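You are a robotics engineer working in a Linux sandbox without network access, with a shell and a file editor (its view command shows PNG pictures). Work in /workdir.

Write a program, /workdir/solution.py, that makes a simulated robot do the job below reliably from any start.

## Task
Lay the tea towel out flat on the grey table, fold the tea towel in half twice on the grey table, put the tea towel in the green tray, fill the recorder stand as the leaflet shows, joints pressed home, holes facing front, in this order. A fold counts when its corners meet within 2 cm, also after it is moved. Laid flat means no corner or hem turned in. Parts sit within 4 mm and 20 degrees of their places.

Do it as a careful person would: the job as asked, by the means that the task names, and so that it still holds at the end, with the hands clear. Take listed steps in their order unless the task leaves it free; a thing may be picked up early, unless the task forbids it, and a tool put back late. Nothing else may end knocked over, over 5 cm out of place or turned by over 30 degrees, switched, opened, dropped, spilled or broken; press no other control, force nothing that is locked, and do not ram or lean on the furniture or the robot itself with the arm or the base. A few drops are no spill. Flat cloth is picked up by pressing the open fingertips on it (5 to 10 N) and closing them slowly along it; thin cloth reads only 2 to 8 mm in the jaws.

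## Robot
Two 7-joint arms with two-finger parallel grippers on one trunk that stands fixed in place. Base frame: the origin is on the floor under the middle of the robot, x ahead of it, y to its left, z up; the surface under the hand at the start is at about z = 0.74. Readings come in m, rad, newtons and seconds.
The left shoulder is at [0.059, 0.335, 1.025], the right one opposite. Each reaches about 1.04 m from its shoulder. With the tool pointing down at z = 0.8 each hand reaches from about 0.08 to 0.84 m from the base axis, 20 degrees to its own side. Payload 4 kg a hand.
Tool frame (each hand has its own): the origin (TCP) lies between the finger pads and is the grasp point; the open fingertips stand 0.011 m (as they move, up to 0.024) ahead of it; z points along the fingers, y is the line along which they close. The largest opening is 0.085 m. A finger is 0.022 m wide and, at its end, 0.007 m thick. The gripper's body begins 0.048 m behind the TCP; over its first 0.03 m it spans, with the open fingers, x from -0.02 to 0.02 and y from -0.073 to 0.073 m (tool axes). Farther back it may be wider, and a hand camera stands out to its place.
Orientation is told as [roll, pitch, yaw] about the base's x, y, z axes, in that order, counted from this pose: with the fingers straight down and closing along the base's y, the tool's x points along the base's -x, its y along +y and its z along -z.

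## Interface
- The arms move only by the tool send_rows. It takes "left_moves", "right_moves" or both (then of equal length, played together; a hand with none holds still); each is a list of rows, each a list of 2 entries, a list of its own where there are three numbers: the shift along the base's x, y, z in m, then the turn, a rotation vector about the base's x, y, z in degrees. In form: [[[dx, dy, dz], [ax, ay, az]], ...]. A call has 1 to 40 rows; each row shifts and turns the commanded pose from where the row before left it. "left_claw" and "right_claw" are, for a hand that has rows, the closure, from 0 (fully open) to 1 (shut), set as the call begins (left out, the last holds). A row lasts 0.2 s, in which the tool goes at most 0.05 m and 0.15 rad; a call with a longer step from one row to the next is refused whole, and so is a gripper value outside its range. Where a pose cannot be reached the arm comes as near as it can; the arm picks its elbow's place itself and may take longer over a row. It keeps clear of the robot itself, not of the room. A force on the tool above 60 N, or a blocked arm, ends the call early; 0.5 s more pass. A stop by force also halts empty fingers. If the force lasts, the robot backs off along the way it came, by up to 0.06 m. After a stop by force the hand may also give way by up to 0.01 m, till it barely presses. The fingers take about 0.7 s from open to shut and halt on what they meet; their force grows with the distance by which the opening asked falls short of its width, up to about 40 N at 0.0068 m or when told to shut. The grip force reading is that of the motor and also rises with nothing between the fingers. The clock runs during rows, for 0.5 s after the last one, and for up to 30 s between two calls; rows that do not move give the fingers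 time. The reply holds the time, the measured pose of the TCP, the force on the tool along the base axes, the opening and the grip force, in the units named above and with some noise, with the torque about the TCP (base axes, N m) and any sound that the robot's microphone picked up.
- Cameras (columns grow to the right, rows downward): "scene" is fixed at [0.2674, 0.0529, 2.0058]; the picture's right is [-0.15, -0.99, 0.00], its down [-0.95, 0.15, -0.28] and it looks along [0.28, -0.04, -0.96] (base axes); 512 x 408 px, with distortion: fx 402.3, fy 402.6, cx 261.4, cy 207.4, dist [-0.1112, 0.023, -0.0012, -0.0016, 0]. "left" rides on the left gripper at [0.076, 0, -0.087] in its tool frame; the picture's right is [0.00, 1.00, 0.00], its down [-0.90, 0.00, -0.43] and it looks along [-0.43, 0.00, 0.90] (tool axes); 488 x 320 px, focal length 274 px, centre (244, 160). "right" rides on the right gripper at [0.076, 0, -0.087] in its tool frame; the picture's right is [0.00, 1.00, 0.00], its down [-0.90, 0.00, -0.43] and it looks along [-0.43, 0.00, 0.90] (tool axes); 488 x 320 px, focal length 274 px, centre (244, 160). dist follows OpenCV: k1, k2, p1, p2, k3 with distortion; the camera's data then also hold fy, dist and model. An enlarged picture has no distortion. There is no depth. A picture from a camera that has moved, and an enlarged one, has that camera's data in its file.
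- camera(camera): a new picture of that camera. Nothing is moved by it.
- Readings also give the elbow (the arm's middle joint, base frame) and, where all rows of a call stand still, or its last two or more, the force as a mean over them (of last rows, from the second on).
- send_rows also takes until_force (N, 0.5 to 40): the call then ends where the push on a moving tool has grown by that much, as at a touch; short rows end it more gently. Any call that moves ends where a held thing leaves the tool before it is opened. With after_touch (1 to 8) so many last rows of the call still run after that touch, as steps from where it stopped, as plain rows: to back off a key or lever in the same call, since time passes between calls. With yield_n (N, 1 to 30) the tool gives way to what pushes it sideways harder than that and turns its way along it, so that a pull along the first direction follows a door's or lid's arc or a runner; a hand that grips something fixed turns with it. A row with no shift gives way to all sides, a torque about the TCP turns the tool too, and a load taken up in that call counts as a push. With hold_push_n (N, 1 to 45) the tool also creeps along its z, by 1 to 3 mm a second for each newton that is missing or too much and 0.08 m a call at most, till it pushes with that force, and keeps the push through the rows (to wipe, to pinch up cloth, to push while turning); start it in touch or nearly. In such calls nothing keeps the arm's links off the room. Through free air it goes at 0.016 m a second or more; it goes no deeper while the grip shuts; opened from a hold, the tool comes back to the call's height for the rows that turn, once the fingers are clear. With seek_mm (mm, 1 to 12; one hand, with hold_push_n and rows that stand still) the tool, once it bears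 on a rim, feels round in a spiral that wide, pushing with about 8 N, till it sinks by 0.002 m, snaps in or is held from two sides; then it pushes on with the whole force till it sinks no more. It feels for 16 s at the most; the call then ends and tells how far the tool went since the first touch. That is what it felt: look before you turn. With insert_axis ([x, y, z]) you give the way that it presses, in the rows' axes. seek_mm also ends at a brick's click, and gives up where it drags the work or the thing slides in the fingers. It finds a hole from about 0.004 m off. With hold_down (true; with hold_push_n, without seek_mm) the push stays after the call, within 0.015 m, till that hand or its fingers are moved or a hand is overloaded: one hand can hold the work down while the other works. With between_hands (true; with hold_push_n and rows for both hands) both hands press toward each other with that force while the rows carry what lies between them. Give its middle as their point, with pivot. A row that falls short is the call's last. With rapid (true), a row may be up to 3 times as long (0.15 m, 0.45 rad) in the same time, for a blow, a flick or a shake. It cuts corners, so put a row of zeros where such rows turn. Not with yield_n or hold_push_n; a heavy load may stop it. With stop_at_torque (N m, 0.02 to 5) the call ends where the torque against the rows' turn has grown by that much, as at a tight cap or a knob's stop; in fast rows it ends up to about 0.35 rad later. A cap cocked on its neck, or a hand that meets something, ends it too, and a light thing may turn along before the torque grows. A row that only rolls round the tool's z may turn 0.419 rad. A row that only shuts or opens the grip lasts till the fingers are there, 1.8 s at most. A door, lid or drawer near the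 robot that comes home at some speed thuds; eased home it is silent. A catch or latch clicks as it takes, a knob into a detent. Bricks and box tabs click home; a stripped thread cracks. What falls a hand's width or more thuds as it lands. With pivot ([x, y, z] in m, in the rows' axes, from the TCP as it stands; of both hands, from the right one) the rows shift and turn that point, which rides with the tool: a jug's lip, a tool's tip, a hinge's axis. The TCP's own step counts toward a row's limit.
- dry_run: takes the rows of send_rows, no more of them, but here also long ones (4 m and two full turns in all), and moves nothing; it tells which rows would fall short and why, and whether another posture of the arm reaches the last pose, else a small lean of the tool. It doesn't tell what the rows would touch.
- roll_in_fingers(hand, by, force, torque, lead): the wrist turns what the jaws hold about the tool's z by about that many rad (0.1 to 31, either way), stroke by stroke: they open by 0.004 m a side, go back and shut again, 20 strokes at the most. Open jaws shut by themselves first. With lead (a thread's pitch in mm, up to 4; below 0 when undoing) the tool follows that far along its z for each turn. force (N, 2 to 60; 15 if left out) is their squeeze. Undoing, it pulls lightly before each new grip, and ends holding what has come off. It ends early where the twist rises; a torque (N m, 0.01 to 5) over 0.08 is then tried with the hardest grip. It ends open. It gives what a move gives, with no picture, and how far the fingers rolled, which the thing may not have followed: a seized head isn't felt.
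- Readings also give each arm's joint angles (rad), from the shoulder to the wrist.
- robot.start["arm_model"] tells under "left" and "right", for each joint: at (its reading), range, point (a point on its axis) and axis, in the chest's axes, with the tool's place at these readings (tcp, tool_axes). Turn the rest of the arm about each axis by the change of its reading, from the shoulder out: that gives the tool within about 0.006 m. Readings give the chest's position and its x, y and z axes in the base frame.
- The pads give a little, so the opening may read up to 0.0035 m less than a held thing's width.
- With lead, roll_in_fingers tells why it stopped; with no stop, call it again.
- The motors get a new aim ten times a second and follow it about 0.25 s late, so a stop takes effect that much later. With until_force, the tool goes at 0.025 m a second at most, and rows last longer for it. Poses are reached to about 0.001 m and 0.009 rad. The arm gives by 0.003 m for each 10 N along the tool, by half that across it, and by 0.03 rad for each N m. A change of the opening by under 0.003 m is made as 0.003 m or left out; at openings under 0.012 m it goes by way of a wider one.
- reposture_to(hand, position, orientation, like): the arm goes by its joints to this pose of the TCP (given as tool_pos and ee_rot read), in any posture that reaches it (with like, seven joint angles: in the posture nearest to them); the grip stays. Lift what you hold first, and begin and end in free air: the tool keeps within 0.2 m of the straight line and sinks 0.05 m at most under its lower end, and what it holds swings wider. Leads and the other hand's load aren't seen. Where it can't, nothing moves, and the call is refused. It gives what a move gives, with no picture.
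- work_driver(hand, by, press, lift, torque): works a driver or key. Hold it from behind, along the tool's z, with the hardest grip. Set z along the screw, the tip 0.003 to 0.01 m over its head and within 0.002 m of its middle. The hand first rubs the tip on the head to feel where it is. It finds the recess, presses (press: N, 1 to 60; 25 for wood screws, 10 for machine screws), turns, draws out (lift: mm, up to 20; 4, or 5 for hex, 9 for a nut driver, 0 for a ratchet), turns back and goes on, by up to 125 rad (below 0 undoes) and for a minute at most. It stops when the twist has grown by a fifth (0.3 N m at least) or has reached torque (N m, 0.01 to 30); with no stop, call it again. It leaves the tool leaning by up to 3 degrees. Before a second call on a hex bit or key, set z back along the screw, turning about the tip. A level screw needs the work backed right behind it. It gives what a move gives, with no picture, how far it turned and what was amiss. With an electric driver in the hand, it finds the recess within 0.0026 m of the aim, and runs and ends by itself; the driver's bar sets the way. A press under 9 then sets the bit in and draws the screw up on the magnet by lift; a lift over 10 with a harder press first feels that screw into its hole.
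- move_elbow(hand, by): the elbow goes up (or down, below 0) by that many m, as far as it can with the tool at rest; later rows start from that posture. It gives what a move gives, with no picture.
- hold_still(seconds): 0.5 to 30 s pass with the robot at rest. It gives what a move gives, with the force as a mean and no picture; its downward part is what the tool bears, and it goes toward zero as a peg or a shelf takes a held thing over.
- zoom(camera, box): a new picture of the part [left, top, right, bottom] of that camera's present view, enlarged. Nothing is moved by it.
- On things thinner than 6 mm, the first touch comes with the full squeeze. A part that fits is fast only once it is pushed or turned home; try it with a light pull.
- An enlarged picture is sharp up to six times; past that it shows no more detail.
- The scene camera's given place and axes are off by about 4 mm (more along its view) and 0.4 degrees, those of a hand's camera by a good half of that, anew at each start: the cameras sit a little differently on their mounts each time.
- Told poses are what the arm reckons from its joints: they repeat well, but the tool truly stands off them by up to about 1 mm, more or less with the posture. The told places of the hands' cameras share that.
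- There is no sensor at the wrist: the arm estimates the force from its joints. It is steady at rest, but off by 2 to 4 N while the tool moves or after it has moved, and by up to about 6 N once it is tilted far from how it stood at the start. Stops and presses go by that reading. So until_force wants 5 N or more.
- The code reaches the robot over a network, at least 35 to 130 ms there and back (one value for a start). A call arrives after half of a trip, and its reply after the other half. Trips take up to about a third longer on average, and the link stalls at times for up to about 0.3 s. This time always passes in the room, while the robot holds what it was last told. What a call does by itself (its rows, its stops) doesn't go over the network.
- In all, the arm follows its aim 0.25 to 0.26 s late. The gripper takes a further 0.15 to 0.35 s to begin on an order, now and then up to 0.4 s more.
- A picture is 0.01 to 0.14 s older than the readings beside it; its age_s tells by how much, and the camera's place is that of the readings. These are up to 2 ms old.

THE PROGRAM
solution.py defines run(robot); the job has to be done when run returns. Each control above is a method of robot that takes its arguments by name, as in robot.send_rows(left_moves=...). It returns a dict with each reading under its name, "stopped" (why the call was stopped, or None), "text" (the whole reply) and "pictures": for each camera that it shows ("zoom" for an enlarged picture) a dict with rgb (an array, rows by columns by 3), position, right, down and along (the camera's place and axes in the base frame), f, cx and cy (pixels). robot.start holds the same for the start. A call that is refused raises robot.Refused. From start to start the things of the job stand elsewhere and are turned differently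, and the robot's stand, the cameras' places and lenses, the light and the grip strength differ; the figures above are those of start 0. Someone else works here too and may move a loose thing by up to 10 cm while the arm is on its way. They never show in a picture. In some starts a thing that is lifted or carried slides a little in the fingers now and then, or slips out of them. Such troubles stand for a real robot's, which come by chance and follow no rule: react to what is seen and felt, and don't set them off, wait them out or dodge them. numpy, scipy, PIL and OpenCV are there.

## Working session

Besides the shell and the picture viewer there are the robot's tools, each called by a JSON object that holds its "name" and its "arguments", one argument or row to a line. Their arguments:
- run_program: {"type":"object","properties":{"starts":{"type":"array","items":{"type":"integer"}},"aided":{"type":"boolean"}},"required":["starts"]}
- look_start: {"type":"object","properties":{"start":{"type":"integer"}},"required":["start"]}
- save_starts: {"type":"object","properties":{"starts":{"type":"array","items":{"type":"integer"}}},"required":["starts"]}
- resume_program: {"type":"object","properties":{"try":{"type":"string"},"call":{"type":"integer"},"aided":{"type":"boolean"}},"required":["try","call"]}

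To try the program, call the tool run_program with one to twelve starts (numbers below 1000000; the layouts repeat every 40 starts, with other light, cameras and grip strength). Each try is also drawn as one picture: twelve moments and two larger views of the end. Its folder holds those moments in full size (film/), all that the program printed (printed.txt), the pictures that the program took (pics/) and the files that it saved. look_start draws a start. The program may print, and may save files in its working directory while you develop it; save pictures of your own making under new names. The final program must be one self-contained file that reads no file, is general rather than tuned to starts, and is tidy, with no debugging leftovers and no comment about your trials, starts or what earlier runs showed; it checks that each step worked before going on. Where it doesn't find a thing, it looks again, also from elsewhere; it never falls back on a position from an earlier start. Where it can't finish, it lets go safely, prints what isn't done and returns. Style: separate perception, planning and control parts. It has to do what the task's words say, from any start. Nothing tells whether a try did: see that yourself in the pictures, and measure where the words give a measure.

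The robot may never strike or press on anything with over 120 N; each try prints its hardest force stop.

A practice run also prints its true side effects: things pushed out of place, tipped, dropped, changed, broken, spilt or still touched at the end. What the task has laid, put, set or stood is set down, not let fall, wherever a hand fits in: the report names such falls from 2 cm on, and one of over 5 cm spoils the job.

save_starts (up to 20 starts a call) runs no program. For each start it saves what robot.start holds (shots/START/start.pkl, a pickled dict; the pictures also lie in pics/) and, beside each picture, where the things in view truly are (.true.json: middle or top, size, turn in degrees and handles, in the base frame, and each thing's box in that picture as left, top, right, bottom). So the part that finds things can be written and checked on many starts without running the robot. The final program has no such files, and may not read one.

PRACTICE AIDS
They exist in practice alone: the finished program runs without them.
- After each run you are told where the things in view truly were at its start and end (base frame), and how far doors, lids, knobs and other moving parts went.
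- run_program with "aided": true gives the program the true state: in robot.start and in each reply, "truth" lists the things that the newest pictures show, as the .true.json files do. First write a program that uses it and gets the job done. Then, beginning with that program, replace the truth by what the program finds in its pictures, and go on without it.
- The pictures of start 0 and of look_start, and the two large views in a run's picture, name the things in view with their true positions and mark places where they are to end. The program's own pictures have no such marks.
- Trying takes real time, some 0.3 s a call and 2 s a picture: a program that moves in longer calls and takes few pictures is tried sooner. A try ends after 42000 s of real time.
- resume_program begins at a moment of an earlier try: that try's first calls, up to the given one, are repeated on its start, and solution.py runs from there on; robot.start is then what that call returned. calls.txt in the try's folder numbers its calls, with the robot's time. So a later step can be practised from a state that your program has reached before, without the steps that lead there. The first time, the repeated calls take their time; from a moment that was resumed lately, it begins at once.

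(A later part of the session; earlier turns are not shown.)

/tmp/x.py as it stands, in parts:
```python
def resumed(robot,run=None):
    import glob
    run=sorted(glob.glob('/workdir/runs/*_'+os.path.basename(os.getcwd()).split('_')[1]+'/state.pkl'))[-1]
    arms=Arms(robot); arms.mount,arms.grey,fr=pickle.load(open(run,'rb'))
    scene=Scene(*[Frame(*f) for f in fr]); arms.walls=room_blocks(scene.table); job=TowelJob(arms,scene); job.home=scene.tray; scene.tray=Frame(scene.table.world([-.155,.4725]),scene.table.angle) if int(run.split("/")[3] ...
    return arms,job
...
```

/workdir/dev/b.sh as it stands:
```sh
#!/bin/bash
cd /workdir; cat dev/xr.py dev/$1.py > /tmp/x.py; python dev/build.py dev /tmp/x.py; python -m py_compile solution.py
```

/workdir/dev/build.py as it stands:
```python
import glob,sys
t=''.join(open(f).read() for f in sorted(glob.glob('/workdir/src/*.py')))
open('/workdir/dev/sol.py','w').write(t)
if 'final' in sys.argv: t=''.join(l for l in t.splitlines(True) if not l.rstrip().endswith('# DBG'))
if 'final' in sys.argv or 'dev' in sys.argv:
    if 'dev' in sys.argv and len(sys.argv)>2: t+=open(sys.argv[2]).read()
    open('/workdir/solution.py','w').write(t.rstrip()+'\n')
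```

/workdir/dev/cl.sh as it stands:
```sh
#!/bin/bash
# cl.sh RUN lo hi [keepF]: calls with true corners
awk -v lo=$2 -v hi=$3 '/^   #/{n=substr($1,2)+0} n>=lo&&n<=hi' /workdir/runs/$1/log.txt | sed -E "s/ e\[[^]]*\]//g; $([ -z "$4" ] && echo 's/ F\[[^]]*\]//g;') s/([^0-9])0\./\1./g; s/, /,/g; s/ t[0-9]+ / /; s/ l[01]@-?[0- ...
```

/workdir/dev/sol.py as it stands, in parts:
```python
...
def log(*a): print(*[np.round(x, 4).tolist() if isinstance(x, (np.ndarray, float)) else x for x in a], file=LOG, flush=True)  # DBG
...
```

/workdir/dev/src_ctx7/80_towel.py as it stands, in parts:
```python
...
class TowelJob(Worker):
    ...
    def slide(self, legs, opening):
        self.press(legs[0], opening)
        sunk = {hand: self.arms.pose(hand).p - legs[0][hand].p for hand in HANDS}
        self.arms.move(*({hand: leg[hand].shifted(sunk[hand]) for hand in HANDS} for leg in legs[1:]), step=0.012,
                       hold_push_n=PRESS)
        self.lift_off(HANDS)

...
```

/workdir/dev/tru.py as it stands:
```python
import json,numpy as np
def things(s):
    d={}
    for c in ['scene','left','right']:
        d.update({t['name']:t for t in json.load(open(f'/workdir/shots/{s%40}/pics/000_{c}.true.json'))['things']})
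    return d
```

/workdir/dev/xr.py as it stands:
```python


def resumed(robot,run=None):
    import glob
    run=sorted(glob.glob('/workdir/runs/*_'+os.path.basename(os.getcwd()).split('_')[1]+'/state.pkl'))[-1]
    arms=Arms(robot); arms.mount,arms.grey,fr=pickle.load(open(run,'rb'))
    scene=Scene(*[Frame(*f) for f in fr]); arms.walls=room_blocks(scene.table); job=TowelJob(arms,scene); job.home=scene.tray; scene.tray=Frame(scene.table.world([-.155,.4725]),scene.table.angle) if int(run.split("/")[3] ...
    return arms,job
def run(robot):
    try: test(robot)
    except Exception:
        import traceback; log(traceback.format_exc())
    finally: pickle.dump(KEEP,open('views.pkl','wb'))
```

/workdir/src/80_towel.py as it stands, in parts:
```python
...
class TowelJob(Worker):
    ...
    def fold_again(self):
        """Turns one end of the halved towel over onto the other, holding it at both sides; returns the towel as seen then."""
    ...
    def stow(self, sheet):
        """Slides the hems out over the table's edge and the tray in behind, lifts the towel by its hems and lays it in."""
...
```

```bash
cd /workdir; cat > dev/x22.py <<'E'


def test(robot):
    arms,job=resumed(robot); arms.watch=1
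    job.lower_crease=lambda:None; slide=job.slide_half; job.slide_half=lambda a,b:a and slide(a,b)
    job.stow(job.fold_again()); log('NOTE []')
E
dev/b.sh x22; sed -n '164,167p' runs/099_start105/calls.txt
```

```text
164 355.5 s reposture_to
165 359.3 s send_rows
166 359.5 s zoom
167 364.9 s send_rows
```

{"name": "resume_program", "arguments": {
  "try": "100_start189",
  "call": 139,
  "aided": true
}}

```text
start 189: the program ran to its end; ended at 489 s after 90 calls; force stops 0; side effects: none; picture: runs/102_start189/film.png
truly, at the start (base frame, m): tea towel middle [0.66, 0.038, 0.756], its own corners [[0.544, 0.014, 0.781], [0.626, 0.038, 0.741], [0.81, -0.045, 0.756], [0.673, 0.183, 0.742]], 33% lying open; grey table top [0.632, 0.046, 0.74], turned -93.0 degrees; towel tray top [0.545, 0.413, 0.744], turned -89.0 degrees; recorder stand middle [0.588, -0.085, 0.765], turned -95.0 degrees; cleaning rod middle [0.658, -0.298, 0.855], turned -100.0 degrees; cream foot joint middle [0.478, -0.203, 0.781], turned -100.0 degrees; red foot joint middle [0.402, -0.258, 0.781], turned -100.0 degrees; blue foot joint middle [0.415, -0.191, 0.781], turned -100.0 degrees; cream middle joint middle [0.528, -0.281, 0.835], turned -100.0 degrees; cream head joint middle [0.604, -0.226, 0.811], turned -100.0 degrees; red middle joint middle [0.591, -0.293, 0.835], turned -100.0 degrees; red head joint middle [0.541, -0.214, 0.811], turned -100.0 degrees; blue middle joint middle [0.666, -0.237, 0.835], turned -100.0 degrees; blue head joint middle [0.438, -0.253, 0.766], turned -115.0 degrees; drying board middle [0.534, -0.248, 0.759], turned -100.0 degrees; green tray middle [0.545, 0.413, 0.755], turned -89.0 degrees
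truly, at the end (base frame, m): tea towel middle [0.639, 0.148, 0.75], its own corners [[0.546, 0.215, 0.747], [0.559, 0.234, 0.745], [0.555, 0.222, 0.753], [0.548, 0.214, 0.745]], 25% lying open; grey table top [0.632, 0.046, 0.74], turned -93.0 degrees; towel tray top [0.647, 0.142, 0.744], turned -93.0 degrees; recorder stand middle [0.588, -0.085, 0.765], turned -95.0 degrees; cleaning rod middle [0.658, -0.298, 0.855], turned -100.0 degrees; cream foot joint middle [0.478, -0.203, 0.781], turned -100.0 degrees; red foot joint middle [0.402, -0.258, 0.781], turned -100.0 degrees; blue foot joint middle [0.415, -0.191, 0.781], turned -100.0 degrees; cream middle joint middle [0.528, -0.281, 0.835], turned -100.0 degrees; cream head joint middle [0.604, -0.226, 0.811], turned -100.0 degrees; red middle joint middle [0.591, -0.293, 0.835], turned -100.0 degrees; red head joint middle [0.541, -0.214, 0.811], turned -100.0 degrees; blue middle joint middle [0.666, -0.237, 0.835], turned -100.0 degrees; blue head joint middle [0.438, -0.253, 0.766], turned -115.0 degrees; green tray middle [0.647, 0.142, 0.755], turned -93.0 degrees; drying board middle [0.534, -0.248, 0.759], turned -100.0 degrees
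```

```bash
cd /workdir; R=$(ls runs | tail -1); echo $R; grep TROUB runs/$R/log.txt; dev/cl.sh $R 0 200 | awk '{k=$NF; if(k!=p) print; p=k}' | sed -E 's/ r<[^>]*> g[.0-9]+//; s/ y[0-9]+( l[0-9]+@-?[0-9]+)?>/>/' | cut -c1-130
```

```text
102_start189
 #1 l<[.4416,.2303,1.0479]> g.0853  C [[592,274,3],[302,281,-12],[307,277,-24],[588,273,1],.763]
 #4 l<[.3006,.253,.7455]> g.0724  C [[592,274,3],[300,281,-10],[306,273,-24],[588,273,1],.763]
 #6 l<[.3064,.2492,.7867]> g.0724  C [[592,274,3],[308,268,40],[312,269,17],[588,273,1],.78]
 #8 l<[.3065,.2594,.782]> g.0544  C [[592,274,3],[305,270,37],[312,270,16],[588,273,1],.777]
 #9 l<[.3068,.2674,.7794]> g.0371  C [[592,274,3],[307,269,39],[312,269,17],[588,273,1],.779]
 #10 l<[.3074,.2727,.7737]> g.0223  C [[592,274,3],[306,270,37],[312,269,16],[588,273,1],.777]
 #11 l<[.3076,.2785,.7707]> g.0086  C [[592,273,3],[307,275,30],[304,273,22],[588,273,1],.77]
 #12 l<[.3068,.2816,.7671]> g.0029  C [[592,273,3],[305,279,25],[303,275,20],[588,273,1],.765]
 #14 l<[.5799,.2736,.7743]> g.0029  C [[585,275,2],[578,272,32],[586,265,27],[581,274,1],.772]
 #17 l<[.5788,.2727,.78]> g.0155  C [[585,275,2],[585,266,26],[589,260,26],[581,274,1],.773]
 #18 l<[.5796,.2969,.7879]> g.0155  C [[585,275,2],[586,273,8],[588,267,11],[581,274,1],.776]
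 #25 l<[.5263,.1724,.7619]> g.0662  C [[586,275,2],[587,272,11],[588,267,16],[582,274,1],.776]
 #26 l<[.5269,.1723,.7607]> g.067 6.3  C [[587,275,2],[586,272,11],[588,266,17],[582,274,1],.776]
 #27 l<[.3886,.1559,.7609]> g.067 6.3  C [[298,229,-7],[297,227,8],[302,227,15],[301,224,-13],.775]
 #28 l<[.3874,.1569,.8189]> g.0662  C [[298,229,-9],[295,226,4],[298,227,12],[302,223,-14],.777]
 #47 l<[.3035,.1936,.7875]> g.072  C [[302,219,29],[302,221,35],[306,218,43],[303,215,24],.783]
 #49 l<[.3035,.2035,.7829]> g.054  C [[300,219,28],[301,223,33],[303,219,41],[301,216,23],.781]
 #50 l<[.3035,.208,.7778]> g.0371  C [[298,216,29],[299,220,33],[302,216,41],[300,214,23],.781]
 #51 l<[.3039,.2135,.7736]> g.022  C [[298,216,28],[300,222,32],[304,216,43],[300,214,22],.783]
 #52 l<[.3038,.2179,.769]> g.0094  C [[297,217,26],[304,226,34],[303,222,36],[299,214,22],.777]
 #53 l<[.3041,.2203,.7665]> g.0043  C [[297,219,24],[304,228,32],[303,226,33],[300,216,20],.777]
 #60 8.0  C [[297,219,24],[304,228,32],[303,225,33],[300,216,20],.777]
 #62 8.0  C [[297,219,24],[304,228,32],[303,225,33],[300,215,20],.777]
 #63  C [[297,218,24],[304,227,32],[303,225,33],[300,215,20],.777]
 #65 l<[.751,.202,.9878]> g.004  C [[750,197,255],[749,212,249],[751,210,250],[750,193,252],.995]
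 #66 l<[.7663,.2006,.9885]> g.004  C [[765,195,256],[764,210,249],[766,209,250],[765,191,253],.996]
 #67 l<[.7663,.2008,.9882]> g.004  C [[765,196,256],[764,210,249],[766,209,250],[765,191,253],.996]
 #70 l<[.5603,.2031,.7879]> g.004  C [[552,202,45],[561,209,56],[559,206,55],[556,200,41],.796]
 #71 l<[.5598,.2121,.7806]> g.0252  C [[547,212,21],[556,221,33],[549,210,32],[550,211,18],.78]
 #72 l<[.5621,.2552,.8483]> g.0252  C [[545,214,7],[556,232,6],[552,220,14],[547,214,5],.779]
 #80 l<[.7189,.1834,.7799]> g.0  C [[545,214,7],[556,232,6],[552,220,14],[547,214,5],.777]
 #81 l<[.7431,.2038,.7804]> g.0  C [[545,214,7],[556,232,5],[552,220,14],[547,214,5],.778]
 #82 l<[.7445,.2024,.7698]> g.0 11  C [[546,215,7],[558,233,5],[554,221,15],[548,214,5],.778]
 #87 l<[.5498,.2286,.7687]> g.0 11  C [[546,215,6],[559,233,4],[555,221,9],[548,214,5],.778]
 #88 l<[.5485,.2292,.8236]> g.0  C [[546,215,7],[559,234,5],[555,222,13],[548,214,5],.778]
```

```bash
cd /workdir/dev; cat f16.py; python f16.py 099 100 102
```

```text
"""f16.py RUN...: stow budget, corners 3,1,2 relative to corner 0 in the table's axes (mm)"""
from f2 import *
for run in sorted(sum((glob.glob(f'/workdir/runs/{p}*') for p in sys.argv[1:]),[])):
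    run=run.split('/')[-1]; K=calls(run); T=scene_of(run).table
    loc=lambda d:T.axes@d[:2]
    k=next((i for i,c in enumerate(K) if c['hs']=='lr' and .02<c['G']['r']<.032 and K[i-1]['G']['l']<.008 and K[i-1]['hs']=='lr' and 70<c['P']['r'].yaw<110 and length(c['P']['l'].lean)>20),None)
    if k is None: continue
    a=max(i for i in range(k) if K[i]['G']['l']>.055 and K[i]['P']['l'].p[2]>.8); g=max(i for i in range(k) if K[i]['hs']=='r')
    rel=lambda c:' '.join(S(loc(c['C'][i]-c['C'][0])) for i in (3,1,2))
    mx=lambda c:int(max(np.linalg.norm(c['C'][i]-c['C'][j]) for i in range(4) for j in range(4)))
    e=next((i for i in range(k,len(K)) if K[i]['G']['l']>.08),len(K)-1)
    print(run[:3],run[9:],'x%.2f'%K[a]['P']['l'].p[0],'| ledge',rel(K[a]),'z',S(K[a]['C'][[3,0,1,2],2]),'| held',rel(K[g]),'| down',rel(K[k-1]),'| rel',rel(K[e]),mx(K[a]),mx(K[g]),mx(K[e]))
099 105 x0.20 | ledge [8,-1] [6,-20] [-2,-5] z [-14,-3,1,10] | held [1,-3] [8,-7] [-7,0] | down [1,-2] [8,-6] [-7,-1] | rel [-2,-5] [8,-8] [-7,-11] 26 19 19
099 106 x0.32 | ledge [3,-4] [-4,-10] [-6,-8] z [-13,-9,-13,-2] | held [-1,-3] [-15,-3] [-12,-3] | down [-1,-2] [-15,-3] [-12,-3] | rel [-2,-2] [-8,-4] [-6,-5] 15 15 9
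099 108 x0.33 | ledge [-2,-2] [-8,-6] [-5,-2] z [-1,1,-4,4] | held [-1,-2] [-9,-1] [-6,2] | down [-1,-1] [-8,-2] [-6,1] | rel [0,-1] [-5,-5] [-8,-14] 11 9 16
099 109 x0.31 | ledge [2,-3] [4,-1] [3,-2] z [-8,-4,0,6] | held [4,-6] [4,0] [2,0] | down [2,-4] [2,0] [0,-1] | rel [0,-8] [5,0] [1,-8] 14 11 10
099 111 x0.29 | ledge [4,-2] [-1,0] [-1,0] z [-10,-6,0,2] | held [9,-6] [0,0] [-1,0] | down [7,-4] [0,0] [-3,-1] | rel [3,-6] [1,-1] [-1,-5] 13 14 9
099 113 x0.24 | ledge [5,-4] [-1,-4] [-1,-5] z [-14,-9,-7,-2] | held [7,-6] [-2,-2] [-1,-2] | down [6,-3] [-3,-2] [-2,-2] | rel [4,-4] [1,-1] [2,-2] 13 11 5
099 115 x0.39 | ledge [2,-1] [-4,-8] [-6,-6] z [-11,-6,-8,-1] | held [1,-4] [-12,-4] [-12,-3] | down [0,-3] [-12,-3] [-13,-3] | rel [-1,-5] [-5,-5] [-9,-13] 13 14 15
099 116 x0.23 | ledge [2,-2] [-1,-2] [-4,-7] z [-13,-10,-8,-3] | held [8,-3] [-2,0] [-5,-3] | down [9,-2] [-2,-1] [-4,-3] | rel [1,-7] [1,1] [-3,-13] 12 13 16
099 118 x0.32 | ledge [3,-4] [3,-3] [-1,-3] z [-9,-1,1,2] | held [-2,-4] [2,0] [-6,0] | down [-3,-4] [1,-1] [-6,-1] | rel [-3,-8] [3,1] [-1,-7] 11 9 11
099 119 x0.31 | ledge [2,-2] [-2,-5] [0,-3] z [-12,-9,-7,1] | held [3,-4] [-3,-2] [-1,-1] | down [3,-3] [-4,-2] [-1,-2] | rel [1,-7] [0,-4] [0,-9] 13 8 9
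099 56 x0.25 | ledge [0,1] [-2,3] [-2,2] z [-10,-5,-5,0] | held [2,-2] [-2,5] [-4,2] | down [3,0] [-1,3] [-3,1] | rel [1,0] [-1,3] [-2,-4] 10 10 7
100 160 x0.38 | ledge [6,-2] [2,-14] [-6,-4] z [-15,-8,-6,0] | held [1,-3] [1,-11] [-7,-1] | down [2,-2] [3,-8] [-5,-1] | rel [1,-4] [8,-15] [-4,-6] 19 16 17
100 173 x0.27 | ledge [3,-4] [-6,-13] [-2,-5] z [-7,0,0,4] | held [0,-4] [-9,-6] [-9,-1] | down [0,-4] [-7,-6] [-10,-2] | rel [-3,-8] [-6,-12] [-9,-8] 14 12 13
100 174 x0.36 | ledge [3,-2] [-2,-2] [-2,4] z [-9,-5,3,3] | held [5,-1] [0,1] [0,10] | down [5,0] [-2,0] [1,8] | rel [2,0] [2,1] [2,14] 14 20 14
100 177 x0.42 | ledge [5,-1] [-4,-5] [-4,-3] z [-13,-7,-10,0] | held [2,-4] [-8,0] [-5,1] | down [1,-3] [-8,0] [-5,0] | rel [-1,-9] [-6,-3] [-5,-8] 15 13 11
100 182 x0.24 | ledge [4,-3] [-1,-8] [0,-8] z [-10,-6,-3,-1] | held [7,-5] [-2,-4] [-2,-4] | down [5,-3] [-5,-3] [-4,-3] | rel [3,-6] [-1,-5] [-3,-13] 11 9 13
100 189 x0.30 | ledge [2,-4] [-1,8] [1,-5] z [-10,-7,-7,19] | held [9,-6] [0,9] [3,5] | down [8,-4] [-1,7] [2,3] | rel [3,-7] [-1,15] [-2,-5] 29 23 25
100 190 x0.43 | ledge [4,-3] [-4,-10] [-5,-9] z [-11,-8,-8,-2] | held [3,-4] [-8,-5] [-9,-6] | down [1,-3] [-11,-5] [-11,-5] | rel [-1,-3] [-6,-13] [-7,-17] 14 12 19
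100 196 x0.23 | ledge [3,-5] [-6,-5] [-3,0] z [-14,-11,3,8] | held [9,-6] [-3,-3] [1,2] | down [9,-4] [-4,-3] [1,1] | rel [5,-4] [-3,-7] [-2,-5] 23 15 9
100 197 x0.42 | ledge [4,-5] [-5,-10] [-5,-8] z [-9,-5,-6,-1] | held [-1,-6] [-10,-6] [-10,-5] | down [-1,-4] [-11,-4] [-11,-4] | rel [-2,-8] [-7,-8] [-7,-10] 12 11 13
100 199 x0.31 | ledge [2,0] [-3,-5] [-2,-4] z [-13,-9,-10,-2] | held [6,-3] [-7,-2] [-4,-2] | down [5,-2] [-8,-2] [-5,-2] | rel [1,-5] [-5,-3] [-8,-11] 12 13 13
102 189 x0.30 | ledge [4,-6] [-3,-3] [0,-2] z [-14,-9,4,12] | held [3,-3] [7,9] [6,7] | down [4,-2] [9,7] [7,4] | rel [2,0] [10,19] [7,6] 26 17 21
```

```bash
cd /workdir/dev; head -c 2600 t33.py; echo ......; head -c 1500 t35.py; echo ....; cat lay.py
```

```text
"""offline recorder planning on all layouts, with random drops"""
import sys,time,glob; sys.path.insert(0,'/workdir/dev')
import sol; from sol import *
from tru import things
sol.log=lambda *a:None
def scene_of(s):
    T=things(s); F=lambda n:Frame(np.array((T[n].get('centre') or T[n]['top'])[:2]),T[n]['yaw']+90)
    st=[f for f in glob.glob('/workdir/runs/09*/state.pkl') if int(f.split('start')[1].split('/')[0])%40==s]
    if st: sc=Scene(*[Frame(*f) for f in pickle.load(open(st[-1],'rb'))[2]])
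    else:
        if not {'grey table','recorder stand','drying board'}<=set(T): return None
        T.setdefault('towel tray',dict(top=[.6,.35],yaw=-90))
        tb=F('grey table'); sc=Scene(tb,F('towel tray'),F('leaflet') if 'leaflet' in T else Frame(tb.world([.2,-.345]),tb.angle),F('recorder stand'),F('drying board'))
    for k,c in LEAFLET_ORDER:
        t=T.get('cleaning rod' if k=='rod' else f'{c} {k} joint')
        if not t: continue
        ax=UP if t['tilt']<30 else at_height(heading(t['yaw']),0.); p=Part(k,c,np.zeros(3),ax); p.base=np.array(t['centre'])-ax*p.length/2
        if p.upright and k!='rod': p.front=at_height(heading(t['yaw']-90),0.)
        sc.loose[k,c]=p
    return sc
def solve(sc,key,rng):
    o=''
    for _ in range(10):
        p=sc.loose[key]; tr=plan_next_move(sc,p,180)
        if tr is None:
            apart={k:p.distance(q.base[None])[0] for k,q in sc.loose.items() if q is not p}
            if min(apart.values(),default=1)>.12: return o+'X'
            p=sc.loose[min(apart,key=apart.get)]; tr=plan_next_move(sc,p,180,to_seat=False); o+='n'
            if tr is None: return o+'X'
        if tr.seats: return o+('.' if tr.put.axes[2,0]>-.25 else ',')
        o+='u' if tr.target.upright else 'l'
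        sc.loose[p.kind,p.colour]=replace(tr.target,front=at_height(heading(rng.uniform(0,360)),0.) if tr.target.upright and p.kind!='rod' else None)
    return o+'X'
def drop(sc,key,rng):
    p=sc.loose[key]; seat=sc.seat(*key)
    while True:
        c=p.base[:2]+rng.uniform(.2,1)*(seat.base-p.base)[:2]+rng.normal(0,.04,2); ax=at_height(heading(rng.uniform(0,360)),0.)
        z=max(sc.support(c+t*ax[:2]*p.length) for t in (-.3,0,.3))
        q=Part(*key,at_height(c,z+PROFILES[key[0]][1].max())-ax*p.length/2,ax); h=np.linspace(0,q.length,20)
        if clearance(np.c_[q.at(h),q.radius(h)],sc.obstacles(key))>-.001 and box_distance(*sc.table.local(c),TABLE_SIZE)<-.02: sc.loose[key]=q; return q
if __name__=='__main__':
  mode=sys.argv[1]
  for s in range(int(sys.argv[2]),int(sys.argv[3])):
    sc=scene_of(s); rng=np.random.default_rng(s); t=time.......
"""stow legs in all layouts: spans, wrist bend, pitch"""
from lay import *
for s in range(40):
    sc=layout(s)
    if not sc: continue
    lane=towel_lane(sc); ly=sc.table.local(lane.origin)[1]; edge=ledge(sc.table,ly+.035); place=at_ledge(edge,QUARTER); sc.tray=Frame(place+.26*edge.axes[0],edge.angle)
    legs=stowing(edge,{'left':np.array([-.008,-.025]),'right':np.array([0,-.13])},np.array([.26,0]))
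    e2=ledge(sc.table,max(ly+.08,.22)); fl=flipping(e2,{'left':np.array([-.008,-.019]),'right':np.array([-.01,-.17])},{'left':.255,'right':.255})
    bend=lambda L:max(np.degrees(np.arccos(forearm_to(l['left'].backed(.31).p-SHOULDER['left'])@l['left'].axes[:,2])) for l in L)
    print(s,'sp %.2f'%min(wrist_span(h,p) for l in legs for h,p in l.items()),'btw %d'%(1000*min(room_between(l,0) for l in legs)),'bend %d %d'%(bend(legs),bend(fl)),'@%d'%(bearing(legs[5]['left'].lean)-edge.angle),'r%d'%length(legs[5]['right'].lean),end=' | ' if s%3<2 else '\n')
....
import sys,glob; sys.path.insert(0,'/workdir/dev')
import sol; from sol import *
from tru import things
sol.log=lambda *a:None
def layout(s):
    st=[f for f in sorted(glob.glob('/workdir/runs/*/state.pkl')) if int(f.split('start')[1].split('/')[0])%40==s and int(f.split('/')[3][:3])>=90]
    if st: return Scene(*[Frame(*f) for f in pickle.load(open(st[-1],'rb'))[2]])
    T=things(s); F=lambda n,a=90:Frame(np.array((T[n].get('centre') or T[n]['top'])[:2]),wrap(T[n]['yaw']+a))
    lf=[n for n in T if 'leaf' in n]
    if not {'grey table','recorder stand','drying board'}<=set(T) or not lf: return None
    return Scene(F('grey table'),Frame(np.array([.6,.35]),0),F(lf[0]),F('recorder stand'),F('drying board'))
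if __name__=='__main__':
  for s in range(40):
    sc=layout(s)
    if not sc: print(s,'-',end=' | '); continue
    T=sc.table; lane=towel_lane(sc); b=lane.local(tray_berth(T).origin)
    ys=[T.local(f.corners(z))[:,1].max() for f,z in ((sc.stand,STAND_SIZE),(sc.leaflet,LEAFLET_SIZE+.02),(sc.board,BOARD_SIZE+.08))]
    print(s,'x%d a%d'%(100*lane.origin[0],T.angle),'slb'[np.argmax(ys)],'y%d'%(100*T.local(lane.origin)[1]),'tray %d gap %d'%(100*(b[0]-.14),100*(b[1]-.1125-.146)),end=' | ' if s%3<2 else '\n')
```

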